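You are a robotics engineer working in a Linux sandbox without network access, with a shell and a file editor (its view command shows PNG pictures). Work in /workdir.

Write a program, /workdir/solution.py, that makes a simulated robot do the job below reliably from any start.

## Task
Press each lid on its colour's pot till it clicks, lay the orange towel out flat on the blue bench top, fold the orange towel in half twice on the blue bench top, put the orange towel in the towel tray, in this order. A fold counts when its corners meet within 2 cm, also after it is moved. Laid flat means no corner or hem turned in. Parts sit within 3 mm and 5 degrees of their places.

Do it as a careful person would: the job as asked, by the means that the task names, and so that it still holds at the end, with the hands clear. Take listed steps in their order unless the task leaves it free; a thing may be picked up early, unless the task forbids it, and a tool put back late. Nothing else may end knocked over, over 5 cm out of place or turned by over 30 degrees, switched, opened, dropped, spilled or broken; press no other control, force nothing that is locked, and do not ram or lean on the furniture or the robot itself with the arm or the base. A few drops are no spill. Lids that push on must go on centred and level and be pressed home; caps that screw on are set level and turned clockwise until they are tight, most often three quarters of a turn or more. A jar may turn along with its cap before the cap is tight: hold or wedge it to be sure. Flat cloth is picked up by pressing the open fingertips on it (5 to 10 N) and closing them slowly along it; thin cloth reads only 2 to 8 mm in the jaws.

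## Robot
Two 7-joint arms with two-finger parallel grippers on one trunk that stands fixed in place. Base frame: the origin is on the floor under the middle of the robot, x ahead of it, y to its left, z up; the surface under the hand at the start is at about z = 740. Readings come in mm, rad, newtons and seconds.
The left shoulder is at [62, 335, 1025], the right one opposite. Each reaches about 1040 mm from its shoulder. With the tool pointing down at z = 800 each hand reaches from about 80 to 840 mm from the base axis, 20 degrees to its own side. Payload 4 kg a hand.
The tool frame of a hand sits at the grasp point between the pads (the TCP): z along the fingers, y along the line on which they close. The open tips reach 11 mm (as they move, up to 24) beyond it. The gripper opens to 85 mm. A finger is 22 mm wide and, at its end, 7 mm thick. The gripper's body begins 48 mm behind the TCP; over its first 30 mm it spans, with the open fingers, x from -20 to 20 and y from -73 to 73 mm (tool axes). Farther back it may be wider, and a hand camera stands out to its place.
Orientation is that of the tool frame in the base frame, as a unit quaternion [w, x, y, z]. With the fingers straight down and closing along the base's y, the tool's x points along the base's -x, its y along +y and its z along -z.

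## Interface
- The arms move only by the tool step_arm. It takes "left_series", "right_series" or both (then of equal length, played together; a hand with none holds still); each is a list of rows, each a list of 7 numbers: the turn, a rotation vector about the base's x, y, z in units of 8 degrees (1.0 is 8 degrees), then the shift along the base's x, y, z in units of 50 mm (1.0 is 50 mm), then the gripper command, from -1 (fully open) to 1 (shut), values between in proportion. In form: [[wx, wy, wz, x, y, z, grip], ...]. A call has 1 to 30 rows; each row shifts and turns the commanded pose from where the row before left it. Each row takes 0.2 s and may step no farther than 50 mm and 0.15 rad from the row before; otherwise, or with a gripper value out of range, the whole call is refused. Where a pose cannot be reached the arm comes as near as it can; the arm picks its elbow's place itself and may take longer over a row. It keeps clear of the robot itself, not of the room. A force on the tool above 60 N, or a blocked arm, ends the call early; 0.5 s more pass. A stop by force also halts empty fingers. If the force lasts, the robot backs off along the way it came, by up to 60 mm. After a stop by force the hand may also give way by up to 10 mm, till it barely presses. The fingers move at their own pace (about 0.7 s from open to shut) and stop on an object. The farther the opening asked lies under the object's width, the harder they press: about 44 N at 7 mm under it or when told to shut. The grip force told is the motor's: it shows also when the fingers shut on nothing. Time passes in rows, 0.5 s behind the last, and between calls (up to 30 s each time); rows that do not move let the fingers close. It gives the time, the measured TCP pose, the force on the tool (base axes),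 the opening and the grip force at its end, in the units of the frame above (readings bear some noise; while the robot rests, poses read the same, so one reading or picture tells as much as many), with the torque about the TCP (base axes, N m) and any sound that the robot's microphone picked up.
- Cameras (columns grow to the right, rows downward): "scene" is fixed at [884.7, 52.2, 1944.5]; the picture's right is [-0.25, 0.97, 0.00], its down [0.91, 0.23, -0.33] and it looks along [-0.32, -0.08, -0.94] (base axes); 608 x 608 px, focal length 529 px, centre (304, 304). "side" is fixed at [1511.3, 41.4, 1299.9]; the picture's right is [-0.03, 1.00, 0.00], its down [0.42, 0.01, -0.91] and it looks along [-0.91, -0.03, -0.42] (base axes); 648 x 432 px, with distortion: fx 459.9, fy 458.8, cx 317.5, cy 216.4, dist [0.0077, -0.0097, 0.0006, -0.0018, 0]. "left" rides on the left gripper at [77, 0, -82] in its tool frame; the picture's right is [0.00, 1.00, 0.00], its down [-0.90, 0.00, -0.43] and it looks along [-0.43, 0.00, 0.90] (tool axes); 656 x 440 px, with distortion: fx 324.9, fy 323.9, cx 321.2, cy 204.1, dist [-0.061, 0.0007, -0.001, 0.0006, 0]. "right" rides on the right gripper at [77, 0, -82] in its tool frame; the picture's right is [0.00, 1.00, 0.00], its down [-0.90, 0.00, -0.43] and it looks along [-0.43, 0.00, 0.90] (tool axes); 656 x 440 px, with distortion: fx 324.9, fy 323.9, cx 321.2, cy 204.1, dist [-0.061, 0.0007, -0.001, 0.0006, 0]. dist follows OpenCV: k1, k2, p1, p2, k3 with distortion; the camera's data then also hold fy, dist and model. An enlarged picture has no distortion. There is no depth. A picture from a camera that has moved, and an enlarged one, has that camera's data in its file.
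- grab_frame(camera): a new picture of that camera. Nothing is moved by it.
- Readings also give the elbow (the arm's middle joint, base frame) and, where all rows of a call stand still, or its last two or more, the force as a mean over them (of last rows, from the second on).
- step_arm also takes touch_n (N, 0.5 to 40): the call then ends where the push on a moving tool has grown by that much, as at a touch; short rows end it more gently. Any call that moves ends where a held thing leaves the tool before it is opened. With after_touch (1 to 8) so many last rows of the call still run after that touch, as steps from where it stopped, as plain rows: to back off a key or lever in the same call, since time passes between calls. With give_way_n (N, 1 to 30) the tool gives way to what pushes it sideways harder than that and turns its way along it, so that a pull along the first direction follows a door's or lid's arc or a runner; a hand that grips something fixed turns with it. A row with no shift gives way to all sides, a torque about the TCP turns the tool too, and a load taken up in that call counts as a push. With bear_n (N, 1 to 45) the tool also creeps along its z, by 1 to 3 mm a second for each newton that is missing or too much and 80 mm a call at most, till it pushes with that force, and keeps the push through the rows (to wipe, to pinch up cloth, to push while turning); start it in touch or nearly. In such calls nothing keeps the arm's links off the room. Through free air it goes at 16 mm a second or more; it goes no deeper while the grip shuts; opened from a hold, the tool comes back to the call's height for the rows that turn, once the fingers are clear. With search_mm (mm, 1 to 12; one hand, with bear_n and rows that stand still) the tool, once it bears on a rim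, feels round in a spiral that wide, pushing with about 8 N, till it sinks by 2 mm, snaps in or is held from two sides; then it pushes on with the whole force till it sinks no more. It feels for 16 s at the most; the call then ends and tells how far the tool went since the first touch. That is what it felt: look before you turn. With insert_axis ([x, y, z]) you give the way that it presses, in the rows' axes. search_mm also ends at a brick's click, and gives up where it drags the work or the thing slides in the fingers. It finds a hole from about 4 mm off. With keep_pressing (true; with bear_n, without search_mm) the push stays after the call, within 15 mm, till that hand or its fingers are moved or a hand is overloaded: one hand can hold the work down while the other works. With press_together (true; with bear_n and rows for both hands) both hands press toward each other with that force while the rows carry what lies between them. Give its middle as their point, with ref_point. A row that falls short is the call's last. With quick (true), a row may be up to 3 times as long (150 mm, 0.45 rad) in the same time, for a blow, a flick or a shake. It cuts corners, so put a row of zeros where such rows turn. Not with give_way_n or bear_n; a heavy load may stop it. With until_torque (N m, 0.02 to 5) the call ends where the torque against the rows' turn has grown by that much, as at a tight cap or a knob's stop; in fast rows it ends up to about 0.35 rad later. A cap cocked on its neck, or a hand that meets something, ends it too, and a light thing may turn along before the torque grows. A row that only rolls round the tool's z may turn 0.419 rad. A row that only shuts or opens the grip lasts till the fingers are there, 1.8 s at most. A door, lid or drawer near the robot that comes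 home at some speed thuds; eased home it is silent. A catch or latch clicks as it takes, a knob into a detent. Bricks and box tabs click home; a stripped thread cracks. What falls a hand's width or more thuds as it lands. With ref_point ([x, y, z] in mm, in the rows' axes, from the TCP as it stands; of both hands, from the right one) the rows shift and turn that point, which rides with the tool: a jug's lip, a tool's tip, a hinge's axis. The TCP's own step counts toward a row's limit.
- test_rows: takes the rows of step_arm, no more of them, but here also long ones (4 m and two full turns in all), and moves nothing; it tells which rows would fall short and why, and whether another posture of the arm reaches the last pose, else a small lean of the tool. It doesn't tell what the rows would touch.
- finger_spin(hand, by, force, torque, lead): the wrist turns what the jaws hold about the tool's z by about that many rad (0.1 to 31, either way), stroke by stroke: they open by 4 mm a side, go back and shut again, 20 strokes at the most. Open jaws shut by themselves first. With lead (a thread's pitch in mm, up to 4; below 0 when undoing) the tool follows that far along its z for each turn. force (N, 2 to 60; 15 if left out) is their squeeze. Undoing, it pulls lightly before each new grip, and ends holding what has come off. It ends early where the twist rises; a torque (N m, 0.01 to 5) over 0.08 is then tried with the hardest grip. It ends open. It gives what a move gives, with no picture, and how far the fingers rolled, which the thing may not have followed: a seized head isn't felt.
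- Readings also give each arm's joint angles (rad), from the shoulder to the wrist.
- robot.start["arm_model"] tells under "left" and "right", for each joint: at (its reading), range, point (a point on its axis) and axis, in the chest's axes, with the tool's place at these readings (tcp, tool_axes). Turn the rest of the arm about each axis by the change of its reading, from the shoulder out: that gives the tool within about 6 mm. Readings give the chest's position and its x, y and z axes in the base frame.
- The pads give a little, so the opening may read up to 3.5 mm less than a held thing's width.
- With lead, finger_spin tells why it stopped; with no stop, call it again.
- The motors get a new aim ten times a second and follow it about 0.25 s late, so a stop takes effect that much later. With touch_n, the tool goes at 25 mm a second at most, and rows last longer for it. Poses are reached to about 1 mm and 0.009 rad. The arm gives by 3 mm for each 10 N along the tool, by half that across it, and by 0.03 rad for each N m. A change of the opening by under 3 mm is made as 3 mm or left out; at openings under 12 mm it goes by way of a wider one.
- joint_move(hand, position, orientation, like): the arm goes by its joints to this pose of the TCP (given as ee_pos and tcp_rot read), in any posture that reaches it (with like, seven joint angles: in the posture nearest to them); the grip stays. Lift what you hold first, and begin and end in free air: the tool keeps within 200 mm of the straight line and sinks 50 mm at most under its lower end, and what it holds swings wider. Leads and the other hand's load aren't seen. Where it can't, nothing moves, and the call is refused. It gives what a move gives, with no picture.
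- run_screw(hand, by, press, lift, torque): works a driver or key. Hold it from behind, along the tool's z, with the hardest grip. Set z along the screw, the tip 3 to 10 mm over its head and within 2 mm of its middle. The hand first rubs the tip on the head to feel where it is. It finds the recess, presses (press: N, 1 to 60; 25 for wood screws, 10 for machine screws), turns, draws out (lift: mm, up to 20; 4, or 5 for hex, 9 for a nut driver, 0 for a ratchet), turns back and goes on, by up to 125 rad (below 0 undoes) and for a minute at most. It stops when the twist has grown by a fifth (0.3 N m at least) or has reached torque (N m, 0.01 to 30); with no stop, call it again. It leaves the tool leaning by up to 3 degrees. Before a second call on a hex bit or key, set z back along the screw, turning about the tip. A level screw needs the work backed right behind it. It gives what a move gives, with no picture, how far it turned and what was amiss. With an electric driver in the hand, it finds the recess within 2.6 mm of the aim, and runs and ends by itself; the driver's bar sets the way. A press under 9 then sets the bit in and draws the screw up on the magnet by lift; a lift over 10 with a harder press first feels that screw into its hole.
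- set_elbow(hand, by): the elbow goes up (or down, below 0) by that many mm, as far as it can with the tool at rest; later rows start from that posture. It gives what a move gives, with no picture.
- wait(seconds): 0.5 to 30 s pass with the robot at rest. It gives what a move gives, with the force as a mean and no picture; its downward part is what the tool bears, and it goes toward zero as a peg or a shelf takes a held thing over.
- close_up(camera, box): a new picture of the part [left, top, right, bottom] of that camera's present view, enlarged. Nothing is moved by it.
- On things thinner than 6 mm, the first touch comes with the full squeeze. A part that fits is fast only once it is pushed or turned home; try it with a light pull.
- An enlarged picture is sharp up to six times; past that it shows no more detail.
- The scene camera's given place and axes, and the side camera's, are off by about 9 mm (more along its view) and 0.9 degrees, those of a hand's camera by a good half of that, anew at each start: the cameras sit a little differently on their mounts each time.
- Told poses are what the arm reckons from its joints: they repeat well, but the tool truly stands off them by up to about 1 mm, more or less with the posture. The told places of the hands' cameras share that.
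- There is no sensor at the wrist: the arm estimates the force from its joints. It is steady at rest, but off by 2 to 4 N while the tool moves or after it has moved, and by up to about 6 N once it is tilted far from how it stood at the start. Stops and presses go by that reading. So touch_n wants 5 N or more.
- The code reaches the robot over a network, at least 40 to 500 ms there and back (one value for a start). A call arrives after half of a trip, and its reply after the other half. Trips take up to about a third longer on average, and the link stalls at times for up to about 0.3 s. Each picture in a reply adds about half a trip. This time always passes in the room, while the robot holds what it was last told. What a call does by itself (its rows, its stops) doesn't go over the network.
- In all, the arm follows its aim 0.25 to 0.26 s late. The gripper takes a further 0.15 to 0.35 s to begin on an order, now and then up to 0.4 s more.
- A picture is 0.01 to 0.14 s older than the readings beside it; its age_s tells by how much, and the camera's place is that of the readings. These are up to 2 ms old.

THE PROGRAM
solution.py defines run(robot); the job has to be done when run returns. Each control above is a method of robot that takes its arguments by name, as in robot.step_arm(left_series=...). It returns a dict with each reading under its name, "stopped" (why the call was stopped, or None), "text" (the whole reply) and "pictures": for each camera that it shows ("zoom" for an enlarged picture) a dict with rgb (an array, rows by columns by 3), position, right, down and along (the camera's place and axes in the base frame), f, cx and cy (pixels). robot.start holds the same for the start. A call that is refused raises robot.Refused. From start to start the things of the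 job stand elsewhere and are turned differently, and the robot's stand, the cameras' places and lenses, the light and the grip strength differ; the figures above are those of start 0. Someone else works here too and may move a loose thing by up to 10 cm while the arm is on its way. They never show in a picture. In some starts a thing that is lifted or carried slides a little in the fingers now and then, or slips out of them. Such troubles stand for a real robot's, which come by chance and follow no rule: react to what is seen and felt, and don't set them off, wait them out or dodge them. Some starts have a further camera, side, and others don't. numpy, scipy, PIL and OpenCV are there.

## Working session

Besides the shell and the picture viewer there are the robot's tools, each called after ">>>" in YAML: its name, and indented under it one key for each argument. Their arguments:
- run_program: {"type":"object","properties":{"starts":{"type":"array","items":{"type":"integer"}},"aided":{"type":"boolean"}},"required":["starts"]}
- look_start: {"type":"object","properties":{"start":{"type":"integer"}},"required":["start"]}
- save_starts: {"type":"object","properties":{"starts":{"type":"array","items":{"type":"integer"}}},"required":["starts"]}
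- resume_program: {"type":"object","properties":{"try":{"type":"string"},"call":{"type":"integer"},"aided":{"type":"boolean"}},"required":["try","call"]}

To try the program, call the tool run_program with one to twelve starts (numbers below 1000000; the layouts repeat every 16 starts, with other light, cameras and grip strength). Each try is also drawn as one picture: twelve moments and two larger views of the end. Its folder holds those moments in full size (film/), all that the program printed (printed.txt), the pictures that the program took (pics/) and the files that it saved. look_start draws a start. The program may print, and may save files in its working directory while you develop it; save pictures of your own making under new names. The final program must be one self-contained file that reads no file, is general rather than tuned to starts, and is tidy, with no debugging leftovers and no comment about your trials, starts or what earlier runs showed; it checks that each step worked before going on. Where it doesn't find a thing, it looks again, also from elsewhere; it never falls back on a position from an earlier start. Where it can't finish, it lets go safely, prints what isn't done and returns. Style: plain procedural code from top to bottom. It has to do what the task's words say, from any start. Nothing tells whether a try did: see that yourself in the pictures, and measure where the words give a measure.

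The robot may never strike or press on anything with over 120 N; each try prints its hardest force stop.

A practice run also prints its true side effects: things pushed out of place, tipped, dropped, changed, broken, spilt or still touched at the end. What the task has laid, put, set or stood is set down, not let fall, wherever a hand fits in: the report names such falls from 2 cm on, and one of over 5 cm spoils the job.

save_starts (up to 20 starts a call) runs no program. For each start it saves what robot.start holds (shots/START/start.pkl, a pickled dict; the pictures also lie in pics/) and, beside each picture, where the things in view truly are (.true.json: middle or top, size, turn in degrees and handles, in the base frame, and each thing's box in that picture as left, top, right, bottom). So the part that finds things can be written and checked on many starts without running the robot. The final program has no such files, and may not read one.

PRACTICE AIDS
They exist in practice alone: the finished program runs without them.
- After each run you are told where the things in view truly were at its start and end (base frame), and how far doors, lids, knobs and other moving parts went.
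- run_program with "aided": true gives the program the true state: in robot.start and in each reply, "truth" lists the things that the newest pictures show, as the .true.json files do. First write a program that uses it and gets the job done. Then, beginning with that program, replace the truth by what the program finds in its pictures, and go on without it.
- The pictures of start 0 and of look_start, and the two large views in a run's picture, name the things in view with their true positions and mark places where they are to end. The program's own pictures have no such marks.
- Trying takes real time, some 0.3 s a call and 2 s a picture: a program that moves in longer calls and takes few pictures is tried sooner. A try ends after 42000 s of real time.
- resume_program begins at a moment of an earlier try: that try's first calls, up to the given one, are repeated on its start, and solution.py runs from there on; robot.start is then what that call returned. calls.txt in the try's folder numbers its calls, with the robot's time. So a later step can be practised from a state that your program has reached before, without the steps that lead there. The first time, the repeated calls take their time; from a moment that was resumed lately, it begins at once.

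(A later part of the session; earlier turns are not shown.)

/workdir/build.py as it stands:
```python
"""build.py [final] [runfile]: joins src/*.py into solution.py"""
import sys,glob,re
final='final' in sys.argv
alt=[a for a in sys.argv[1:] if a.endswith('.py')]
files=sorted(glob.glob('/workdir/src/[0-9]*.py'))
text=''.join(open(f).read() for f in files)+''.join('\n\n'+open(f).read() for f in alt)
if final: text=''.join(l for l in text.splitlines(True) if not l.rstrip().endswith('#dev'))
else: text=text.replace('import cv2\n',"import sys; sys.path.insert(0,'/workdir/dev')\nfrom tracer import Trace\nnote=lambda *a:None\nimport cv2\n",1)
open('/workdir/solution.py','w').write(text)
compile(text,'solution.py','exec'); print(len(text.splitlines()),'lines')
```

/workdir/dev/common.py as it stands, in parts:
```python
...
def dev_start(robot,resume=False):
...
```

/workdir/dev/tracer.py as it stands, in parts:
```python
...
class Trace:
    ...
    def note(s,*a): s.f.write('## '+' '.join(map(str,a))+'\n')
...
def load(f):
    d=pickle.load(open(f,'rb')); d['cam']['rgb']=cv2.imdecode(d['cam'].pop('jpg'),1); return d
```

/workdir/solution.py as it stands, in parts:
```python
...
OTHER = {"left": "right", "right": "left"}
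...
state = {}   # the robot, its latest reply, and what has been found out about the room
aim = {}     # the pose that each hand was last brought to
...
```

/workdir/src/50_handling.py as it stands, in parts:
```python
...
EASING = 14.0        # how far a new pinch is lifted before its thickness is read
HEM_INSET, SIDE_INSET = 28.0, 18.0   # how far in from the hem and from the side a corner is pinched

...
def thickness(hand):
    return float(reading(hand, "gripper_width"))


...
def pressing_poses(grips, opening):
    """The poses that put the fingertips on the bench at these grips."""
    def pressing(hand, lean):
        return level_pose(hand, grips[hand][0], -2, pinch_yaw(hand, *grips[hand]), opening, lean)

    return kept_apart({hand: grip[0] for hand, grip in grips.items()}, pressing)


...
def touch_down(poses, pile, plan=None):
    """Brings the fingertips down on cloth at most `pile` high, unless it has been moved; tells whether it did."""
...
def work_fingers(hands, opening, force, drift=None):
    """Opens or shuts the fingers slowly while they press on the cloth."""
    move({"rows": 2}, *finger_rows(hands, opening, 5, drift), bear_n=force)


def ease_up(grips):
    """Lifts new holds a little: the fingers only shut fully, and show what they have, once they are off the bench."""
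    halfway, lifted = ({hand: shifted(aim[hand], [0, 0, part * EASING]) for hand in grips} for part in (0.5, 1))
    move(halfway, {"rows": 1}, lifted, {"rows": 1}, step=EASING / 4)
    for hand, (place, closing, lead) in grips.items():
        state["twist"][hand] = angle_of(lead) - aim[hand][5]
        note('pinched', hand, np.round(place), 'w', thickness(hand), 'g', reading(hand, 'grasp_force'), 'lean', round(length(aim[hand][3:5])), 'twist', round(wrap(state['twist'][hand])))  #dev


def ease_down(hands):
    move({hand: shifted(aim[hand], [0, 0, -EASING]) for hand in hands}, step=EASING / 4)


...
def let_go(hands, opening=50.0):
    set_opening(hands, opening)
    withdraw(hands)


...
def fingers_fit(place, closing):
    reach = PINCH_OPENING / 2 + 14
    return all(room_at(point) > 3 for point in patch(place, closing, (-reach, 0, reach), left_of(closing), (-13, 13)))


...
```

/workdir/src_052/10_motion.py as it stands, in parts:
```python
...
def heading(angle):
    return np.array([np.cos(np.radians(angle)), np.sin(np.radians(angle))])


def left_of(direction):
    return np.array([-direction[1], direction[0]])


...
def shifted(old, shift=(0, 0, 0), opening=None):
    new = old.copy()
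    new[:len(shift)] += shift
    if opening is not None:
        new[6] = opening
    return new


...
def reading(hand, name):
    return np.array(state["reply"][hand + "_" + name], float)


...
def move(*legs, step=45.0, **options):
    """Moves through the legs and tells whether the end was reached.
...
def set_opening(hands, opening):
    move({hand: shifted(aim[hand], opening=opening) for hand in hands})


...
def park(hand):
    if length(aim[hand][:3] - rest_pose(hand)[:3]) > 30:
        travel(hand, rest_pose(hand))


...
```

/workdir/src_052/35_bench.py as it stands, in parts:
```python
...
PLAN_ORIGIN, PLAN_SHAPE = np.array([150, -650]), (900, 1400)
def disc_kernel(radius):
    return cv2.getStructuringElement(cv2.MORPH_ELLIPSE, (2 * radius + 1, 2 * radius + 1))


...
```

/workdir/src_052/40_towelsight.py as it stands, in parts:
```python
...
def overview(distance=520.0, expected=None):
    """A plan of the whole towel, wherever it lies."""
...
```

```bash
cd /workdir && python3 -c "
import pickle; print(sorted(pickle.load(open('dev/mounts.pkl','rb'))))"; grep -n -A3 "^17 \|^18 \|^16 " runs/055_start105/trace.txt | cut -c1-220; cat runs/055_start105/calls.txt | tail -5 | cut -c1-200; python3 - <<'E'
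import json
d=json.load(open('/workdir/shots/0/pics/000_scene.true.json'))
for t in (d if isinstance(d,list) else d['things']):
    if 'towel' in t['name']: print(t)
E
```

```text
[0, 1, 2, 3, 4, 5, 6, 8, 10, 12, 13, 15, 32, 33, 34, 35, 36, 37, 38, 40, 42, 45, 46, 47, 105]
33:16 step work_fingers<pinch<pinch_both_layers right=10 bear_=9 t=449.6 real=62
34-     r [370.7, -85.6, 767.4] F=[-1.3, 2.7, 8.6] w=4.7 g=9.3 q=[0.8, 0.6, 0.1, 2.2, 0.3, 0.2, -1.1]
35-     towel [[346, -217, 741], [349, 43, 741], [347, 47, 743], [346, -209, 742]] open=0.48 top=766.0
36:17 step ease_up<pinch<pinch_both_layers right=6 t=451.4 real=69
37-     r [369.9, -87.6, 776.0] F=[-0.6, 2.3, -3.0] w=3.2 g=5.2 q=[0.8, 0.6, 0.1, 2.2, 0.3, 0.3, -1.0]
38-     towel [[346, -216, 741], [346, 39, 741], [344, 42, 743], [345, -208, 742]] open=0.47 top=773.0
39-## pinched right [372. -88.] w 3.2 g 5.2 lean 10 twist 180
40:18 step pinch_both_layers right=2 t=452.4 real=73
41-     r [369.5, -87.7, 787.9] F=[-0.6, 0.7, -2.7] w=3.2 g=5.6 q=[0.8, 0.6, 0.0, 2.2, 0.3, 0.3, -1.0]
42-     towel [[343, -214, 741], [344, 35, 741], [342, 38, 743], [343, -206, 742]] open=0.46 top=783.0
43-19 step snap<pinch_both_layers right=1 t=453.2 real=76
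341 609.4 s step_arm
342 610.8 s step_arm
343 614.7 s step_arm
344 614.8 s close_up
345 617.5 s step_arm
{'name': 'orange towel', 'centre': [563.0, -28.0, 757.0], 'corners': [[672.0, 23.0, 747.0], [527.0, 131.0, 741.0], [472.0, -66.0, 741.0], [634.0, -135.0, 743.0]], 'top_z': 807.0, 'own_corners': [[536.0, -58.0, 741.0], [634.0, -135.0, 743.0], [642.0, -44.0, 741.0], [527.0, 131.0, 741.0]], 'lies_open': 0.31, 'box': [252, 309, 374, 399]}
{'name': 'towel tray', 'centre': [636.0, 304.0, 757.0], 'size': [240.0, 300.0, 35.0], 'yaw': -97.0, 'tilt': 0, 'foot_top_z': [740.0, 775.0], 'box': [368, 337, 511, 502]}
```

```bash
cd /workdir && cat > dev/exp23.py <<'E'
def wg(h): return (thickness(h), float(reading(h,'grasp_force')))
def weak(h): return thickness(h)>1 and wg(h)[1]<15
def run(robot):
    dev_start(robot); rng=np.random.default_rng(state['n'])
    for k in range(10):
        if k%5==0: plan=overview()
        inner=np.argwhere(cv2.erode(plan['cloth'],disc_kernel(22))&(1-cv2.erode(plan['cloth'],disc_kernel(45))))+PLAN_ORIGIN
        for _ in range(50):
            place=inner[rng.integers(len(inner))]*1.0; closing=heading(rng.uniform(0,180))
            hand='right' if k<5 else 'left'
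            if not fingers_fit(place,closing): continue
            try: grips={hand:(place,closing,left_of(closing))}; poses=pressing_poses(grips,40); break
            except Lost: pass
        else: continue
        park(OTHER[hand])
        try: touch_down(poses,30)
        except Lost: continue
        t0=state['reply']['time']; method='AB'[k%2]
        if method=='A': work_fingers(poses,0,9)
        else:
            work_fingers(poses,15,9)
            move({hand:shifted(aim[hand],[0,0,4],15)})
            set_opening([hand],0)
        a=wg(hand); t1=state['reply']['time']; ease_up(grips); res=[('closed',a),('eased',wg(hand))]
        if weak(hand): move({hand:aim[hand],'rows':8}); res.append(('wait',wg(hand)))
        if weak(hand): move({hand:shifted(aim[hand],opening=1.0)},{hand:shifted(aim[hand],opening=0)}); res.append(('1mm',wg(hand)))
        if weak(hand): move({hand:shifted(aim[hand],[0.5,0,0],3.5)},{hand:shifted(aim[hand],opening=0),'rows':2}); res.append(('3.5 blip',wg(hand)))
        if weak(hand):
            ease_down([hand]); set_opening([hand],thickness(hand)+4); res.append(('open',wg(hand))); set_opening([hand],0); res.append(('reshut',wg(hand))); ease_up(grips); res.append(('eased',wg(hand)))
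        note('RES',method,hand,round(t1-t0,1),res)
        ease_down([hand]); let_go([hand],40)
E
python3 build.py dev/common.py dev/exp23.py
```

```text
1673 lines
```

>>> run_program:
  starts: [0,1,2,3,4,5,6,8,10,12,13,15]
  aided: true

```text
start 0: the program ran to its end; ended at 311 s after 119 calls; force stops 0; side effects: none; picture: runs/056_start0/film.png
truly, at the start (base frame, mm): red pot lid middle [600.0, -494.0, 746.0], turned -144.0 degrees; yellow pot lid middle [489.0, -548.0, 746.0], turned -126.0 degrees; green pot lid middle [332.0, -488.0, 746.0], turned 11.0 degrees; purple pot lid middle [433.0, -651.0, 746.0], turned 5.0 degrees; orange towel middle [563.0, -28.0, 757.0], its own corners [[536.0, -58.0, 741.0], [634.0, -135.0, 743.0], [642.0, -44.0, 741.0], [527.0, 131.0, 741.0]], 31% lying open; blue bench top top [680.0, -100.0, 740.0], turned -90.0 degrees; tray top [636.0, 304.0, 744.0], turned -97.0 degrees; towel tray middle [636.0, 304.0, 757.0], turned -97.0 degrees
truly, at the end (base frame, mm): red pot lid middle [600.0, -494.0, 746.0], turned -144.0 degrees; yellow pot lid middle [489.0, -548.0, 746.0], turned -126.0 degrees; green pot lid middle [332.0, -488.0, 746.0], turned 11.0 degrees; purple pot lid middle [433.0, -651.0, 746.0], turned 5.0 degrees; orange towel middle [559.0, -27.0, 750.0], its own corners [[553.0, -80.0, 741.0], [591.0, -187.0, 742.0], [696.0, -32.0, 741.0], [515.0, 149.0, 741.0]], 37% lying open; blue bench top top [680.0, -100.0, 740.0], turned -90.0 degrees; tray top [636.0, 304.0, 744.0], turned -97.0 degrees; towel tray middle [636.0, 304.0, 757.0], turned -97.0 degrees

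start 1: the program ran to its end; ended at 256 s after 101 calls; force stops 0; side effects: none; picture: runs/056_start1/film.png
truly, at the start (base frame, mm): red pot lid middle [498.0, -451.0, 746.0], turned -143.0 degrees; yellow pot lid middle [761.0, -437.0, 746.0], turned 164.0 degrees; green pot lid middle [372.0, -310.0, 746.0], turned 126.0 degrees; purple pot lid middle [460.0, -354.0, 746.0], turned -104.0 degrees; orange towel middle [543.0, 25.0, 758.0], its own corners [[528.0, -24.0, 741.0], [603.0, -65.0, 762.0], [643.0, 60.0, 741.0], [446.0, 154.0, 741.0]], 26% lying open; blue bench top top [680.0, 50.0, 740.0], turned -90.0 degrees; tray top [537.0, 434.0, 744.0], turned -109.0 degrees; towel tray middle [537.0, 434.0, 757.0], turned -109.0 degrees
truly, at the end (base frame, mm): red pot lid middle [498.0, -451.0, 746.0], turned -143.0 degrees; yellow pot lid middle [761.0, -437.0, 746.0], turned 164.0 degrees; green pot lid middle [372.0, -310.0, 746.0], turned 126.0 degrees; purple pot lid middle [460.0, -354.0, 746.0], turned -104.0 degrees; orange towel middle [544.0, 3.0, 751.0], its own corners [[523.0, -51.0, 741.0], [659.0, -88.0, 741.0], [646.0, 19.0, 741.0], [460.0, 145.0, 741.0]], 32% lying open; blue bench top top [680.0, 50.0, 740.0], turned -90.0 degrees; tray top [537.0, 434.0, 744.0], turned -109.0 degrees; towel tray middle [537.0, 434.0, 757.0], turned -109.0 degrees

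start 2: the program ran to its end; ended at 288 s after 115 calls; force stops 0; side effects: none; picture: runs/056_start2/film.png
truly, at the start (base frame, mm): red pot lid middle [431.0, -436.0, 746.0], turned 5.0 degrees; yellow pot lid middle [819.0, -179.0, 746.0], turned 13.0 degrees; green pot lid middle [610.0, -366.0, 746.0], turned -86.0 degrees; purple pot lid middle [599.0, -488.0, 746.0], turned 81.0 degrees; orange towel middle [607.0, 52.0, 758.0], its own corners [[592.0, 24.0, 741.0], [704.0, -25.0, 754.0], [681.0, 62.0, 744.0], [508.0, 205.0, 741.0]], 30% lying open; blue bench top top [680.0, 50.0, 740.0], turned -90.0 degrees; tray top [600.0, 435.0, 744.0], turned -78.0 degrees
truly, at the end (base frame, mm): red pot lid middle [431.0, -436.0, 746.0], turned 5.0 degrees; yellow pot lid middle [819.0, -179.0, 746.0], turned 13.0 degrees; green pot lid middle [610.0, -366.0, 746.0], turned -86.0 degrees; purple pot lid middle [599.0, -488.0, 746.0], turned 81.0 degrees; orange towel middle [611.0, 63.0, 752.0], its own corners [[608.0, 36.0, 741.0], [690.0, -62.0, 741.0], [741.0, 102.0, 741.0], [505.0, 217.0, 741.0]], 37% lying open; blue bench top top [680.0, 50.0, 740.0], turned -90.0 degrees; tray top [600.0, 435.0, 744.0], turned -78.0 degrees; towel tray middle [600.0, 435.0, 757.0], turned -78.0 degrees

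start 3: the program ran to its end; ended at 305 s after 117 calls; force stops 0; side effects: none; picture: runs/056_start3/film.png
truly, at the start (base frame, mm): red pot lid middle [631.0, -178.0, 746.0], turned 45.0 degrees; yellow pot lid middle [507.0, -486.0, 746.0], turned -10.0 degrees; green pot lid middle [360.0, -393.0, 746.0], turned 75.0 degrees; purple pot lid middle [351.0, -485.0, 746.0], turned -122.0 degrees; orange towel middle [548.0, 20.0, 758.0], its own corners [[542.0, 2.0, 741.0], [555.0, -84.0, 748.0], [647.0, -23.0, 767.0], [589.0, 148.0, 741.0]], 25% lying open; blue bench top top [580.0, 50.0, 740.0], turned -90.0 degrees; tray top [439.0, 381.0, 744.0], turned -79.0 degrees; towel tray middle [439.0, 381.0, 757.0], turned -79.0 degrees
truly, at the end (base frame, mm): red pot lid middle [631.0, -178.0, 746.0], turned 45.0 degrees; yellow pot lid middle [507.0, -486.0, 746.0], turned -10.0 degrees; green pot lid middle [360.0, -393.0, 746.0], turned 75.0 degrees; purple pot lid middle [351.0, -485.0, 746.0], turned -122.0 degrees; orange towel middle [557.0, 12.0, 751.0], its own corners [[539.0, -34.0, 741.0], [556.0, -104.0, 774.0], [654.0, -40.0, 742.0], [611.0, 183.0, 741.0]], 35% lying open; blue bench top top [580.0, 50.0, 740.0], turned -90.0 degrees; tray top [439.0, 381.0, 744.0], turned -79.0 degrees; towel tray middle [439.0, 381.0, 757.0], turned -79.0 degrees

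start 4: the program ran to its end; ended at 254 s after 103 calls; force stops 0; side effects: none; picture: runs/056_start4/film.png
truly, at the start (base frame, mm): red pot lid middle [694.0, -304.0, 746.0], turned -39.0 degrees; yellow pot lid middle [335.0, -465.0, 746.0], turned -63.0 degrees; green pot lid middle [338.0, -373.0, 746.0], turned -167.0 degrees; purple pot lid middle [452.0, -411.0, 746.0], turned 47.0 degrees; orange towel middle [583.0, -15.0, 757.0], its own corners [[570.0, -38.0, 741.0], [593.0, -122.0, 756.0], [676.0, -27.0, 741.0], [590.0, 126.0, 741.0]], 28% lying open; blue bench top top [630.0, 0.0, 740.0], turned -90.0 degrees; tray top [594.0, 427.0, 744.0], turned -110.0 degrees; towel tray middle [594.0, 427.0, 757.0], turned -110.0 degrees
truly, at the end (base frame, mm): red pot lid middle [694.0, -304.0, 746.0], turned -39.0 degrees; yellow pot lid middle [335.0, -465.0, 746.0], turned -63.0 degrees; green pot lid middle [338.0, -373.0, 746.0], turned -167.0 degrees; purple pot lid middle [452.0, -411.0, 746.0], turned 47.0 degrees; orange towel middle [581.0, -10.0, 751.0], its own corners [[572.0, -53.0, 741.0], [606.0, -119.0, 772.0], [653.0, -84.0, 741.0], [613.0, 179.0, 741.0]], 38% lying open; blue bench top top [630.0, 0.0, 740.0], turned -90.0 degrees; tray top [594.0, 427.0, 744.0], turned -110.0 degrees

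start 5: the program ran to its end; ended at 268 s after 112 calls; force stops 0; side effects: none; picture: runs/056_start5/film.png
truly, at the start (base frame, mm): red pot lid middle [565.0, -431.0, 746.0], turned -174.0 degrees; yellow pot lid middle [342.0, -514.0, 746.0], turned -98.0 degrees; green pot lid middle [631.0, -531.0, 746.0], turned -125.0 degrees; purple pot lid middle [438.0, -500.0, 746.0], turned -137.0 degrees; orange towel middle [502.0, -14.0, 757.0], its own corners [[492.0, -43.0, 741.0], [533.0, -120.0, 751.0], [621.0, -6.0, 741.0], [462.0, 133.0, 741.0]], 28% lying open; blue bench top top [630.0, -50.0, 740.0], turned -90.0 degrees; tray top [523.0, 333.0, 744.0], turned -70.0 degrees; towel tray middle [523.0, 333.0, 757.0], turned -70.0 degrees
truly, at the end (base frame, mm): red pot lid middle [565.0, -431.0, 746.0], turned -174.0 degrees; yellow pot lid middle [342.0, -514.0, 746.0], turned -98.0 degrees; green pot lid middle [631.0, -531.0, 746.0], turned -125.0 degrees; purple pot lid middle [438.0, -500.0, 746.0], turned -137.0 degrees; orange towel middle [501.0, -14.0, 750.0], its own corners [[508.0, -62.0, 741.0], [595.0, -87.0, 741.0], [593.0, -30.0, 741.0], [451.0, 160.0, 741.0]], 37% lying open; blue bench top top [630.0, -50.0, 740.0], turned -90.0 degrees; tray top [523.0, 333.0, 744.0], turned -70.0 degrees; towel tray middle [523.0, 333.0, 757.0], turned -70.0 degrees

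start 6: the program ran to its end; ended at 311 s after 116 calls; force stops 0; side effects: none; picture: runs/056_start6/film.png
truly, at the start (base frame, mm): red pot lid middle [733.0, -423.0, 746.0], turned -67.0 degrees; yellow pot lid middle [546.0, -400.0, 746.0], turned -9.0 degrees; green pot lid middle [559.0, -503.0, 746.0], turned 49.0 degrees; purple pot lid middle [451.0, -428.0, 746.0], turned -126.0 degrees; orange towel middle [578.0, -1.0, 758.0], its own corners [[554.0, -37.0, 741.0], [601.0, -111.0, 757.0], [671.0, 5.0, 741.0], [549.0, 113.0, 741.0]], 24% lying open; blue bench top top [630.0, 0.0, 740.0], turned -90.0 degrees; tray top [552.0, 352.0, 744.0], turned -79.0 degrees; towel tray middle [552.0, 352.0, 757.0], turned -79.0 degrees
truly, at the end (base frame, mm): red pot lid middle [733.0, -423.0, 746.0], turned -67.0 degrees; yellow pot lid middle [546.0, -400.0, 746.0], turned -9.0 degrees; green pot lid middle [559.0, -503.0, 746.0], turned 49.0 degrees; purple pot lid middle [451.0, -428.0, 746.0], turned -126.0 degrees; orange towel middle [582.0, -4.0, 752.0], its own corners [[557.0, -54.0, 741.0], [607.0, -135.0, 769.0], [717.0, 8.0, 741.0], [524.0, 154.0, 741.0]], 33% lying open; blue bench top top [630.0, 0.0, 740.0], turned -90.0 degrees; tray top [552.0, 352.0, 744.0], turned -79.0 degrees; towel tray middle [552.0, 352.0, 757.0], turned -79.0 degrees

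start 8: the program ran to its end; ended at 245 s after 107 calls; force stops 0; side effects: none; picture: runs/056_start8/film.png
truly, at the start (base frame, mm): red pot lid middle [741.0, -435.0, 746.0], turned 127.0 degrees; yellow pot lid middle [644.0, -541.0, 746.0], turned 89.0 degrees; green pot lid middle [291.0, -541.0, 746.0], turned 87.0 degrees; purple pot lid middle [446.0, -523.0, 746.0], turned 172.0 degrees; orange towel middle [520.0, -45.0, 757.0], its own corners [[506.0, -64.0, 741.0], [517.0, -148.0, 755.0], [611.0, -63.0, 741.0], [531.0, 110.0, 741.0]], 26% lying open; blue bench top top [580.0, -100.0, 740.0], turned -90.0 degrees; tray top [529.0, 254.0, 744.0], turned -66.0 degrees; towel tray middle [529.0, 254.0, 757.0], turned -66.0 degrees
truly, at the end (base frame, mm): red pot lid middle [741.0, -435.0, 746.0], turned 127.0 degrees; yellow pot lid middle [644.0, -541.0, 746.0], turned 89.0 degrees; green pot lid middle [291.0, -541.0, 746.0], turned 87.0 degrees; purple pot lid middle [446.0, -523.0, 746.0], turned 172.0 degrees; orange towel middle [524.0, -46.0, 752.0], its own corners [[521.0, -81.0, 741.0], [569.0, -186.0, 775.0], [586.0, -112.0, 743.0], [545.0, 126.0, 741.0]], 32% lying open; blue bench top top [580.0, -100.0, 740.0], turned -90.0 degrees; tray top [529.0, 254.0, 744.0], turned -66.0 degrees; towel tray middle [529.0, 254.0, 757.0], turned -66.0 degrees

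start 10: the program ran to its end; ended at 350 s after 123 calls; force stops 0; side effects: none; picture: runs/056_start10/film.png
truly, at the start (base frame, mm): red pot lid middle [668.0, -519.0, 746.0], turned -130.0 degrees; yellow pot lid middle [880.0, -292.0, 746.0], turned 36.0 degrees; green pot lid middle [554.0, -595.0, 746.0], turned -128.0 degrees; purple pot lid middle [539.0, -485.0, 746.0], turned 51.0 degrees; orange towel middle [585.0, -89.0, 757.0], its own corners [[602.0, -108.0, 741.0], [659.0, -170.0, 758.0], [666.0, -44.0, 741.0], [489.0, 5.0, 741.0]], 28% lying open; blue bench top top [730.0, -50.0, 740.0], turned -90.0 degrees; tray top [673.0, 253.0, 744.0], turned -90.0 degrees; towel tray middle [673.0, 253.0, 757.0], turned -90.0 degrees
truly, at the end (base frame, mm): red pot lid middle [668.0, -519.0, 746.0], turned -130.0 degrees; yellow pot lid middle [880.0, -292.0, 746.0], turned 36.0 degrees; green pot lid middle [554.0, -595.0, 746.0], turned -128.0 degrees; purple pot lid middle [539.0, -485.0, 746.0], turned 51.0 degrees; orange towel middle [598.0, -87.0, 751.0], its own corners [[617.0, -125.0, 741.0], [748.0, -139.0, 742.0], [693.0, -46.0, 741.0], [489.0, 45.0, 741.0]], 41% lying open; blue bench top top [730.0, -50.0, 740.0], turned -90.0 degrees; tray top [673.0, 253.0, 744.0], turned -90.0 degrees; towel tray middle [673.0, 253.0, 757.0], turned -90.0 degrees

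start 12: the program ran to its end; ended at 254 s after 106 calls; force stops 0; side effects: none; picture: runs/056_start12/film.png
truly, at the start (base frame, mm): red pot lid middle [489.0, -456.0, 746.0], turned -20.0 degrees; yellow pot lid middle [777.0, -408.0, 746.0], turned 74.0 degrees; green pot lid middle [696.0, -499.0, 746.0], turned 34.0 degrees; purple pot lid middle [593.0, -612.0, 746.0], turned -123.0 degrees; orange towel middle [624.0, -56.0, 758.0], its own corners [[622.0, -82.0, 741.0], [691.0, -140.0, 758.0], [723.0, -34.0, 741.0], [560.0, 68.0, 741.0]], 24% lying open; blue bench top top [730.0, -50.0, 740.0], turned -90.0 degrees; tray top [666.0, 261.0, 744.0], turned -95.0 degrees; towel tray middle [666.0, 261.0, 757.0], turned -95.0 degrees
truly, at the end (base frame, mm): red pot lid middle [489.0, -456.0, 746.0], turned -20.0 degrees; yellow pot lid middle [777.0, -408.0, 746.0], turned 74.0 degrees; green pot lid middle [696.0, -499.0, 746.0], turned 34.0 degrees; purple pot lid middle [593.0, -612.0, 746.0], turned -123.0 degrees; orange towel middle [624.0, -61.0, 752.0], its own corners [[647.0, -92.0, 741.0], [766.0, -105.0, 742.0], [720.0, -19.0, 741.0], [542.0, 76.0, 741.0]], 32% lying open; blue bench top top [730.0, -50.0, 740.0], turned -90.0 degrees; tray top [666.0, 261.0, 744.0], turned -95.0 degrees; towel tray middle [666.0, 261.0, 757.0], turned -95.0 degrees

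start 13: the program ran to its end; ended at 278 s after 117 calls; force stops 0; side effects: none; picture: runs/056_start13/film.png
truly, at the start (base frame, mm): red pot lid middle [518.0, -576.0, 746.0], turned -148.0 degrees; yellow pot lid middle [845.0, -486.0, 746.0], turned 39.0 degrees; green pot lid middle [459.0, -674.0, 746.0], turned 31.0 degrees; purple pot lid middle [602.0, -605.0, 746.0], turned -131.0 degrees; orange towel middle [627.0, -103.0, 758.0], its own corners [[620.0, -126.0, 741.0], [646.0, -210.0, 767.0], [718.0, -147.0, 741.0], [619.0, 33.0, 741.0]], 27% lying open; blue bench top top [730.0, -150.0, 740.0], turned -90.0 degrees; tray top [572.0, 151.0, 744.0], turned -86.0 degrees; towel tray middle [572.0, 151.0, 757.0], turned -86.0 degrees
truly, at the end (base frame, mm): red pot lid middle [518.0, -576.0, 746.0], turned -148.0 degrees; yellow pot lid middle [845.0, -486.0, 746.0], turned 39.0 degrees; green pot lid middle [459.0, -674.0, 746.0], turned 31.0 degrees; purple pot lid middle [602.0, -605.0, 746.0], turned -131.0 degrees; orange towel middle [637.0, -111.0, 752.0], its own corners [[630.0, -148.0, 741.0], [649.0, -236.0, 769.0], [763.0, -139.0, 741.0], [601.0, 32.0, 743.0]], 33% lying open; blue bench top top [730.0, -150.0, 740.0], turned -90.0 degrees; tray top [572.0, 151.0, 744.0], turned -86.0 degrees; towel tray middle [572.0, 151.0, 757.0], turned -86.0 degrees

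start 15: the program ran to its end; ended at 253 s after 100 calls; force stops 0; side effects: none; picture: runs/056_start15/film.png
truly, at the start (base frame, mm): red pot lid middle [550.0, -444.0, 746.0], turned 176.0 degrees; yellow pot lid middle [780.0, -360.0, 746.0], turned -9.0 degrees; green pot lid middle [622.0, -565.0, 746.0], turned 50.0 degrees; purple pot lid middle [449.0, -507.0, 746.0], turned -26.0 degrees; orange towel middle [552.0, -63.0, 760.0], its own corners [[544.0, -91.0, 741.0], [605.0, -151.0, 746.0], [630.0, -51.0, 741.0], [457.0, 72.0, 741.0]], 28% lying open; blue bench top top [680.0, -50.0, 740.0], turned -90.0 degrees; tray top [598.0, 358.0, 744.0], turned -63.0 degrees; towel tray middle [598.0, 358.0, 757.0], turned -63.0 degrees
truly, at the end (base frame, mm): red pot lid middle [550.0, -444.0, 746.0], turned 176.0 degrees; yellow pot lid middle [780.0, -360.0, 746.0], turned -9.0 degrees; green pot lid middle [622.0, -565.0, 746.0], turned 50.0 degrees; purple pot lid middle [449.0, -507.0, 746.0], turned -26.0 degrees; orange towel middle [542.0, -71.0, 753.0], its own corners [[537.0, -129.0, 741.0], [586.0, -192.0, 761.0], [675.0, -44.0, 753.0], [449.0, 104.0, 743.0]], 40% lying open; blue bench top top [680.0, -50.0, 740.0], turned -90.0 degrees; tray top [598.0, 358.0, 744.0], turned -63.0 degrees; towel tray middle [598.0, 358.0, 757.0], turned -63.0 degrees
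```

```bash
cd /workdir; grep -h "## RES" runs/056_*/trace.txt | sort | cut -c8-260; grep -h "real=" runs/056_start10/trace.txt | tail -1
```

```text
A left 13.0 [('closed', (5.9, 15.0)), ('eased', (4.7, 35.3))]
A left 3.5 [('closed', (3.1, 44.1)), ('eased', (3.1, 44.0))]
A left 3.6 [('closed', (2.0, 34.5)), ('eased', (2.0, 34.1))]
A left 4.2 [('closed', (2.0, 23.0)), ('eased', (2.0, 22.5))]
A left 4.2 [('closed', (2.1, 24.7)), ('eased', (2.1, 25.2))]
A left 4.2 [('closed', (2.1, 25.8)), ('eased', (2.1, 25.7))]
A left 4.2 [('closed', (2.3, 36.7)), ('eased', (2.3, 36.9))]
A left 4.3 [('closed', (6.8, 19.8)), ('eased', (2.4, 8.1)), ('wait', (2.4, 8.4)), ('1mm', (2.4, 7.8)), ('3.5 blip', (1.9, 24.8))]
A left 4.3 [('closed', (8.8, 20.1)), ('eased', (3.5, 7.3)), ('wait', (3.5, 7.0)), ('1mm', (3.5, 7.3)), ('3.5 blip', (3.1, 25.2))]
A left 4.4 [('closed', (1.9, 39.8)), ('eased', (1.9, 39.7))]
A left 4.4 [('closed', (2.0, 22.6)), ('eased', (2.0, 22.6))]
A left 4.4 [('closed', (2.2, 39.7)), ('eased', (2.2, 39.5))]
A left 4.6 [('closed', (2.3, 25.0)), ('eased', (2.3, 25.4))]
A left 4.9 [('closed', (1.6, 24.6)), ('eased', (1.6, 24.6))]
A left 7.6 [('closed', (3.2, 3.2)), ('eased', (1.1, 32.0))]
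A left 7.8 [('closed', (4.3, 8.4)), ('eased', (4.3, 7.8)), ('wait', (4.3, 8.0)), ('1mm', (4.3, 8.6)), ('3.5 blip', (4.3, 8.3)), ('open', (8.6, 0.4)), ('reshut', (3.5, 26.7)), ('eased', (3.5, 27.9))]
A left 7.8 [('closed', (4.8, 4.8)), ('eased', (2.1, 31.3))]
A left 8.1 [('closed', (2.9, 5.7)), ('eased', (2.9, 5.8)), ('wait', (2.9, 5.7)), ('1mm', (2.9, 5.8)), ('3.5 blip', (2.3, 44.7))]
A left 8.1 [('closed', (4.9, 10.3)), ('eased', (4.9, 10.0)), ('wait', (4.9, 10.0)), ('1mm', (4.9, 10.0)), ('3.5 blip', (4.9, 10.1)), ('open', (9.4, 0.3)), ('reshut', (3.5, 44.6)), ('eased', (3.5, 43.6))]
A left 8.2 [('closed', (7.5, 15.8)), ('eased', (3.6, 45.0))]
A left 8.6 [('closed', (6.5, 5.3)), ('eased', (2.5, 30.4))]
A left 9.0 [('closed', (4.3, 7.5)), ('eased', (2.0, 41.9))]
A left 9.2 [('closed', (4.3, 4.4)), ('eased', (2.3, 37.1))]
A left 9.5 [('closed', (6.1, 3.5)), ('eased', (2.2, 30.7))]
A right 3.4 [('closed', (2.0, 41.7)), ('eased', (2.0, 41.9))]
A right 3.6 [('closed', (1.6, 44.9)), ('eased', (1.6, 45.1))]
A right 3.6 [('closed', (7.0, 21.0)), ('eased', (4.3, 34.7))]
A right 3.8 [('closed', (1.6, 44.3)), ('eased', (1.6, 44.9))]
A right 3.8 [('closed', (8.7, 19.6)), ('eased', (4.4, 25.2))]
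A right 4.1 [('closed', (5.1, 34.8)), ('eased', (4.7, 34.6))]
A right 4.2 [('closed', (12.5, 39.2)), ('eased', (11.7, 35.9))]
A right 4.2 [('closed', (2.9, 30.5)), ('eased', (2.5, 30.8))]
A right 4.4 [('closed', (5.5, 39.6)), ('eased', (3.3, 39.7))]
A right 4.6 [('closed', (2.0, 36.9)), ('eased', (2.0, 36.8))]
A right 4.6 [('closed', (2.4, 23.1)), ('eased', (2.4, 22.4))]
A right 4.8 [('closed', (3.1, 24.9)), ('eased', (3.1, 25.0))]
A right 7.7 [('closed', (7.6, 11.2)), ('eased', (5.9, 6.9)), ('wait', (5.9, 6.5)), ('1mm', (5.9, 6.9)), ('3.5 blip', (5.9, 6.5)), ('open', (10.0, 0.4)), ('reshut', (4.9, 24.7)), ('eased', (4.9, 25.1))]
A right 7.8 [('closed', (4.3, 4.7)), ('eased', (3.1, 42.0))]
A right 7.8 [('closed', (8.5, 13.1)), ('eased', (2.2, 39.6))]
A right 7.9 [('closed', (4.5, 5.7)), ('eased', (1.8, 43.7))]
A right 7.9 [('closed', (5.3, 3.9)), ('eased', (2.9, 22.4))]
A right 7.9 [('closed', (6.5, 3.3)), ('eased', (2.5, 30.8))]
A right 7.9 [('closed', (7.0, 16.6)), ('eased', (3.3, 39.6))]
A right 8.0 [('closed', (5.7, 6.0)), ('eased', (2.3, 44.5))]
A right 8.1 [('closed', (6.8, 5.5)), ('eased', (2.9, 31.0))]
A right 8.2 [('closed', (4.0, 6.9)), ('eased', (3.2, 3.9)), ('wait', (2.3, 37.1))]
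A right 8.2 [('closed', (8.4, 15.8)), ('eased', (2.1, 32.0))]
A right 8.3 [('closed', (3.5, 4.4)), ('eased', (3.1, 2.7)), ('wait', (3.1, 2.9)), ('1mm', (3.1, 3.0)), ('3.5 blip', (2.8, 24.2))]
A right 8.4 [('closed', (6.9, 3.1)), ('eased', (2.3, 24.8))]
A right 8.4 [('closed', (9.0, 23.7)), ('eased', (6.6, 17.4))]
A right 8.5 [('closed', (5.5, 3.7)), ('eased', (2.4, 23.6))]
A right 8.7 [('closed', (6.3, 6.4)), ('eased', (5.2, 2.5)), ('wait', (5.2, 2.7)), ('1mm', (5.2, 2.5)), ('3.5 blip', (3.5, 23.9))]
A right 8.9 [('closed', (4.8, 3.4)), ('eased', (2.1, 26.0))]
A right 8.9 [('closed', (5.1, 2.8)), ('eased', (1.6, 25.3))]
A right 9.0 [('closed', (3.2, 8.7)), ('eased', (3.2, 8.6)), ('wait', (3.2, 8.7)), ('1mm', (3.2, 8.6)), ('3.5 blip', (2.9, 31.3))]
A right 9.1 [('closed', (3.5, 5.4)), ('eased', (2.4, 44.2))]
A right 9.1 [('closed', (8.4, 9.5)), ('eased', (3.5, 25.1))]
A right 9.2 [('closed', (4.4, 7.2)), ('eased', (3.2, 3.2)), ('wait', (3.2, 3.6)), ('1mm', (3.2, 3.2)), ('3.5 blip', (3.2, 3.5)), ('open', (6.8, 0.3)), ('reshut', (2.9, 28.0)), ('eased', (2.9, 27.7))]
A right 9.3 [('closed', (4.9, 36.8)), ('eased', (4.9, 37.1))]
A right 9.9 [('closed', (3.8, 14.9)), ('eased', (3.5, 12.0)), ('wait', (3.5, 12.1)), ('1mm', (3.5, 12.1)), ('3.5 blip', (3.1, 43.9))]
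B left 10.0 [('closed', (5.7, 3.1)), ('eased', (2.4, 24.6))]
B left 10.0 [('closed', (5.8, 3.7)), ('eased', (2.2, 30.9))]
B left 4.7 [('closed', (0.0, 35.6)), ('eased', (0.0, 36.5))]
B left 4.8 [('closed', (9.0, 34.5)), ('eased', (8.6, 34.8))]
B left 5.0 [('closed', (8.2, 34.9)), ('eased', (3.5, 41.7))]
B left 5.1 [('closed', (1.8, 24.5)), ('eased', (1.8, 24.6))]
B left 5.1 [('closed', (1.9, 39.1)), ('eased', (1.9, 39.1))]
B left 5.2 [('closed', (2.4, 25.0)), ('eased', (2.4, 24.8))]
B left 5.2 [('closed', (2.5, 31.3)), ('eased', (2.5, 30.8))]
B left 5.4 [('closed', (3.3, 22.4)), ('eased', (2.4, 23.0))]
B left 5.7 [('closed', (2.2, 39.5)), ('eased', (2.2, 39.1))]
B left 5.7 [('closed', (3.9, 25.7)), ('eased', (2.8, 25.6))]
B left 6.1 [('closed', (2.2, 30.5)), ('eased', (2.2, 30.9))]
B left 6.1 [('closed', (3.2, 26.0)), ('eased', (3.2, 25.9))]
B left 6.2 [('closed', (3.3, 40.4)), ('eased', (3.3, 39.5))]
B left 6.3 [('closed', (0.0, 21.2)), ('eased', (0.0, 20.5))]
B left 6.4 [('closed', (3.1, 42.2)), ('eased', (3.1, 42.1))]
B left 6.6 [('closed', (4.4, 22.5)), ('eased', (4.4, 23.1))]
B left 6.8 [('closed', (3.5, 25.1)), ('eased', (3.1, 25.6))]
B left 8.7 [('closed', (2.3, 16.0)), ('eased', (2.3, 15.8))]
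B left 8.7 [('closed', (4.0, 5.7)), ('eased', (3.3, 3.8)), ('wait', (3.3, 3.6)), ('1mm', (3.3, 3.3)), ('3.5 blip', (2.4, 22.6))]
B left 8.7 [('closed', (4.7, 10.3)), ('eased', (3.5, 5.6)), ('wait', (3.5, 5.6)), ('1mm', (3.5, 5.6)), ('3.5 blip', (3.5, 6.5)), ('open', (7.0, 0.4)), ('reshut', (2.7, 34.6)), ('eased', (2.7, 34.6))]
B left 9.0 [('closed', (2.8, 5.0)), ('eased', (2.1, 43.7))]
B left 9.1 [('closed', (4.7, 7.3)), ('eased', (4.4, 5.6)), ('wait', (4.4, 5.7)), ('1mm', (4.4, 6.1)), ('3.5 blip', (4.4, 5.9)), ('open', (8.8, 0.1)), ('reshut', (3.1, 44.8)), ('eased', (3.1, 44.5))]
B left 9.1 [('closed', (5.9, 15.9)), ('eased', (4.5, 43.5))]
B left 9.2 [('closed', (5.6, 4.7)), ('eased', (1.8, 24.7))]
B left 9.2 [('closed', (8.2, 15.8)), ('eased', (5.9, 8.0)), ('wait', (5.9, 8.2)), ('1mm', (5.9, 8.8)), ('3.5 blip', (5.1, 34.9))]
B left 9.4 [('closed', (2.7, 6.2)), ('eased', (2.4, 5.6)), ('wait', (2.4, 5.8)), ('1mm', (2.4, 5.3)), ('3.5 blip', (2.4, 24.8))]
B left 9.5 [('closed', (1.3, 1.6)), ('eased', (0.7, 0.1))]
B left 9.6 [('closed', (2.4, 5.8)), ('eased', (2.4, 5.7)), ('wait', (2.4, 5.6)), ('1mm', (2.4, 5.4)), ('3.5 blip', (2.1, 43.8))]
B left 9.6 [('closed', (3.2, 9.3)), ('eased', (3.2, 8.6)), ('wait', (3.2, 8.6)), ('1mm', (3.2, 8.3)), ('3.5 blip', (2.9, 32.3))]
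B left 9.6 [('closed', (5.1, 4.0)), ('eased', (3.2, 31.5))]
B left 9.6 [('closed', (5.2, 5.5)), ('eased', (2.9, 36.9))]
B left 9.7 [('closed', (4.0, 6.1)), ('eased', (2.0, 36.8))]
B left 9.8 [('closed', (3.9, 6.1)), ('eased', (3.9, 6.0)), ('wait', (3.9, 6.2)), ('1mm', (3.9, 5.9)), ('3.5 blip', (3.1, 34.2))]
B left 9.9 [('closed', (3.6, 3.4)), ('eased', (3.2, 3.2)), ('wait', (3.2, 3.4)), ('1mm', (3.2, 3.1)), ('3.5 blip', (3.2, 3.2)), ('open', (6.8, 0.0)), ('reshut', (2.9, 29.1)), ('eased', (2.9, 28.8))]
B right 10.0 [('closed', (6.8, 3.1)), ('eased', (3.5, 24.5))]
B right 10.2 [('closed', (6.5, 4.3)), ('eased', (2.5, 30.5))]
B right 4.7 [('closed', (2.1, 45.0)), ('eased', (2.1, 44.6))]
B right 4.8 [('closed', (3.1, 41.6)), ('eased', (3.1, 41.8))]
B right 5.2 [('closed', (2.9, 44.7)), ('eased', (2.9, 45.0))]
B right 5.3 [('closed', (4.3, 37.0)), ('eased', (4.0, 37.3))]
B right 5.4 [('closed', (2.8, 44.1)), ('eased', (2.8, 44.0))]
B right 5.4 [('closed', (3.1, 34.7)), ('eased', (2.7, 34.8))]
B right 5.6 [('closed', (2.0, 22.8)), ('eased', (2.0, 22.9))]
B right 5.9 [('closed', (3.1, 35.3)), ('eased', (3.1, 34.7))]
B right 5.9 [('closed', (3.2, 30.5)), ('eased', (2.9, 30.9))]
B right 6.0 [('closed', (1.5, 32.0)), ('eased', (1.5, 31.6))]
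B right 6.0 [('closed', (3.7, 11.3)), ('eased', (2.1, 25.8))]
B right 6.2 [('closed', (2.1, 24.8)), ('eased', (2.1, 24.4))]
B right 6.3 [('closed', (2.4, 24.7)), ('eased', (2.4, 24.3))]
B right 6.4 [('closed', (2.4, 24.7)), ('eased', (2.4, 24.8))]
B right 7.2 [('closed', (2.1, 43.7)), ('eased', (2.1, 44.0))]
B right 8.6 [('closed', (3.3, 4.5)), ('eased', (2.2, 39.8))]
B right 9.0 [('closed', (6.3, 5.4)), ('eased', (2.2, 39.6))]
B right 9.5 [('closed', (3.6, 4.9)), ('eased', (2.3, 36.5))]
B right 9.6 [('closed', (4.8, 4.2)), ('eased', (2.3, 25.7))]
B right 9.8 [('closed', (2.5, 8.0)), ('eased', (2.5, 6.1)), ('wait', (2.5, 6.7)), ('1mm', (2.5, 6.4)), ('3.5 blip', (2.1, 32.1))]
B right 9.8 [('closed', (3.9, 13.1)), ('eased', (3.5, 13.4)), ('wait', (3.5, 13.0)), ('1mm', (3.5, 13.5)), ('3.5 blip', (3.1, 41.7))]
B right 9.8 [('closed', (5.3, 5.4)), ('eased', (2.4, 23.3))]
123 step withdraw<let_go left_=3 t=350.3 real=1837
```

```bash
cd /workdir && cp -r src src_056 && python3 - <<'E'
p='src/50_handling.py'; s=open(p).read()
s=s.replace('''def ease_up(grips):
    """Lifts new holds a little: the fingers only shut fully, and show what they have, once they are off the bench."""
    halfway, lifted = ({hand: shifted(aim[hand], [0, 0, part * EASING]) for hand in grips} for part in (0.5, 1))
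    move(halfway, {"rows": 1}, lifted, {"rows": 1}, step=EASING / 4)
''','''def tighten(hands):
    """Jaws that have come to rest on cloth without squeezing it do so once they are slackened and shut again."""
    for _ in range(3):
        slack = [hand for hand in hands if thickness(hand) > 1 and reading(hand, "grasp_force") < FIRM_GRIP]
        if slack:
            note('slack', [(hand, thickness(hand), float(reading(hand, 'grasp_force'))) for hand in slack])  #dev
            stages = ((-6, 0), (-8, 3.5), (-6, 0), (0, 0))
            move(*[{"rows": 2, **{hand: shifted(aim[hand], [0, 0, rise], opening) for hand in slack}}
                   for rise, opening in stages])


def ease_up(grips):
    """Lifts new holds a little: the fingers only shut fully, and show what they have, once they are off the bench."""
    halfway, lifted = ({hand: shifted(aim[hand], [0, 0, part * EASING]) for hand in grips} for part in (0.5, 1))
    move(halfway, {"rows": 1}, lifted, {"rows": 1}, step=EASING / 4)
    tighten(grips)
''')
s=s.replace('''HEM_INSET, SIDE_INSET''','''FIRM_GRIP = 17.0     # newtons
HEM_INSET, SIDE_INSET''',1)
open(p,'w').write(s)
E
python3 build.py dev/common.py dev/exp22.py
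```

```text
1687 lines
```

>>> resume_program:
  try: "038_start105"
  call: 248
  aided: true

```text
start 105: the program ran to its end; ended at 617 s after 100 calls; force stops 0; side effects: cu towel is still touched; picture: runs/057_start105/film.png
truly, at the start (base frame, mm): red pot lid middle [569.0, -550.0, 746.0], turned 15.0 degrees; yellow pot lid middle [754.0, -382.0, 746.0], turned 174.0 degrees; green pot lid middle [707.0, -514.0, 746.0], turned -136.0 degrees; purple pot lid middle [472.0, -515.0, 746.0], turned 153.0 degrees; orange towel middle [623.0, -16.0, 758.0], its own corners [[634.0, -37.0, 741.0], [691.0, -107.0, 758.0], [699.0, -28.0, 741.0], [551.0, 97.0, 741.0]], 29% lying open; blue bench top top [680.0, -100.0, 740.0], turned -90.0 degrees; tray top [592.0, 329.0, 744.0], turned -95.0 degrees
truly, at the end (base frame, mm): red pot lid middle [406.0, -400.0, 783.0], turned 26.0 degrees; yellow pot lid middle [482.0, -400.0, 783.0], turned 169.0 degrees; green pot lid middle [558.0, -400.0, 783.0], turned -128.0 degrees; purple pot lid middle [634.0, -400.0, 783.0], turned 171.0 degrees; orange towel middle [483.0, 8.0, 808.0], its own corners [[425.0, -33.0, 741.0], [493.0, 100.0, 741.0], [360.0, 9.0, 759.0], [366.0, 1.0, 775.0]], 14% lying open; blue bench top top [680.0, -100.0, 740.0], turned -90.0 degrees; tray top [592.0, 329.0, 744.0], turned -95.0 degrees; towel tray middle [592.0, 329.0, 757.0], turned -95.0 degrees
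```

```bash
cd /workdir; grep -h "## " runs/057_start105/trace.txt | grep -v "LOG hang" | cut -c1-200;  grep -h "real=" runs/057_start105/trace.txt | tail -1
```

```text
## shape [464. -88.] -90 [292.1 208. ] [3.4 0.2] [1.5 0.3 3.  6.5] 1.3
## undisturbed [np.float64(1.0), np.float64(1.0)]
## pinched right [372. -88.] w 2.5 g 32.2 lean 10 twist -180
## drawn in [359.35674561 -87.9390226 ] 2 [17.7 19.7]
## REPORT lifted hems 251 246 sides 8 5 diag 254 243 top 782.0 open 0.47 [[344, -217, 1], [344, 34, 1], [341, 37, 3], [343, -209, 2]]
## slack [('left', 4.3, 7.6)]
## slack [('left', 4.3, 7.7)]
## slack [('left', 4.3, 8.0)]
## pinched left [558. -87.] w 4.3 g 7.3 lean 0 twist 0
## LOG A drag30 h 22 trail [97, 131, 147, 131] rel [-34, 0, 16, 0] z [11, 1, 1, 9] x [354, 417, 423, 356] most 86
## LOG B drag0 h 22 trail [106, 120, 183, 130] rel [-14, 0, 63, 10] z [8, 1, 1, 1] x [375, 422, 438, 356] most 100
## LOG C h 23 trail [67, 120, 185, 128] rel [-53, 0, 65, 8] z [1, 1, 1, 2] x [384, 423, 441, 351] most 131
## LOG D h 22 trail [64, 120, 184, 127] rel [-56, 0, 64, 7] z [1, 1, 1, 3] x [384, 424, 448, 354] most 136
## LOG G h 21 trail [63, 121, 184, 118] rel [-58, 0, 63, -3] z [1, 1, 1, 1] x [383, 425, 451, 356] most 139
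## LOG C45 h 23 trail [57, 121, 184, 129] rel [-64, 0, 63, 8] z [1, 1, 1, 2] x [381, 425, 452, 350] most 145
## LOG C0 h 23 trail [58, 121, 185, 131] rel [-63, 0, 64, 10] z [1, 1, 1, 3] x [383, 426, 453, 352] most 145
## LOG Bfast h 22 trail [62, 126, 188, 130] rel [-64, 0, 62, 4] z [1, 1, 1, 1] x [382, 426, 454, 353] most 145
## LOG Bslow h 22 trail [60, 130, 189, 130] rel [-70, 0, 59, 0] z [1, 1, 1, 2] x [382, 425, 456, 351] most 149
## LOG diag h 22 trail [69, 129, 185, 130] rel [-60, 0, 56, 1] z [1, 1, 1, 2] x [382, 426, 462, 351] most 141
## LOG late h 22 trail [62, 131, 186, 130] rel [-69, 0, 55, -1] z [1, 1, 1, 2] x [381, 424, 459, 351] most 146
## LOG longdrag h 23 trail [100, 115, 221, 122] rel [-15, 0, 106, 7] z [9, 1, 1, 21] x [364, 428, 500, 352] most 182
## LOG A again h 22 trail [99, 92, 217, 121] rel [7, 0, 125, 29] z [6, 1, 1, 4] x [372, 429, 496, 346] most 178
## LOG C again h 22 trail [94, 85, 208, 128] rel [9, 0, 123, 43] z [5, 1, 1, 3] x [369, 425, 492, 348] most 168
100 step carry left_=8 right=8 t=617.1 real=1013
```

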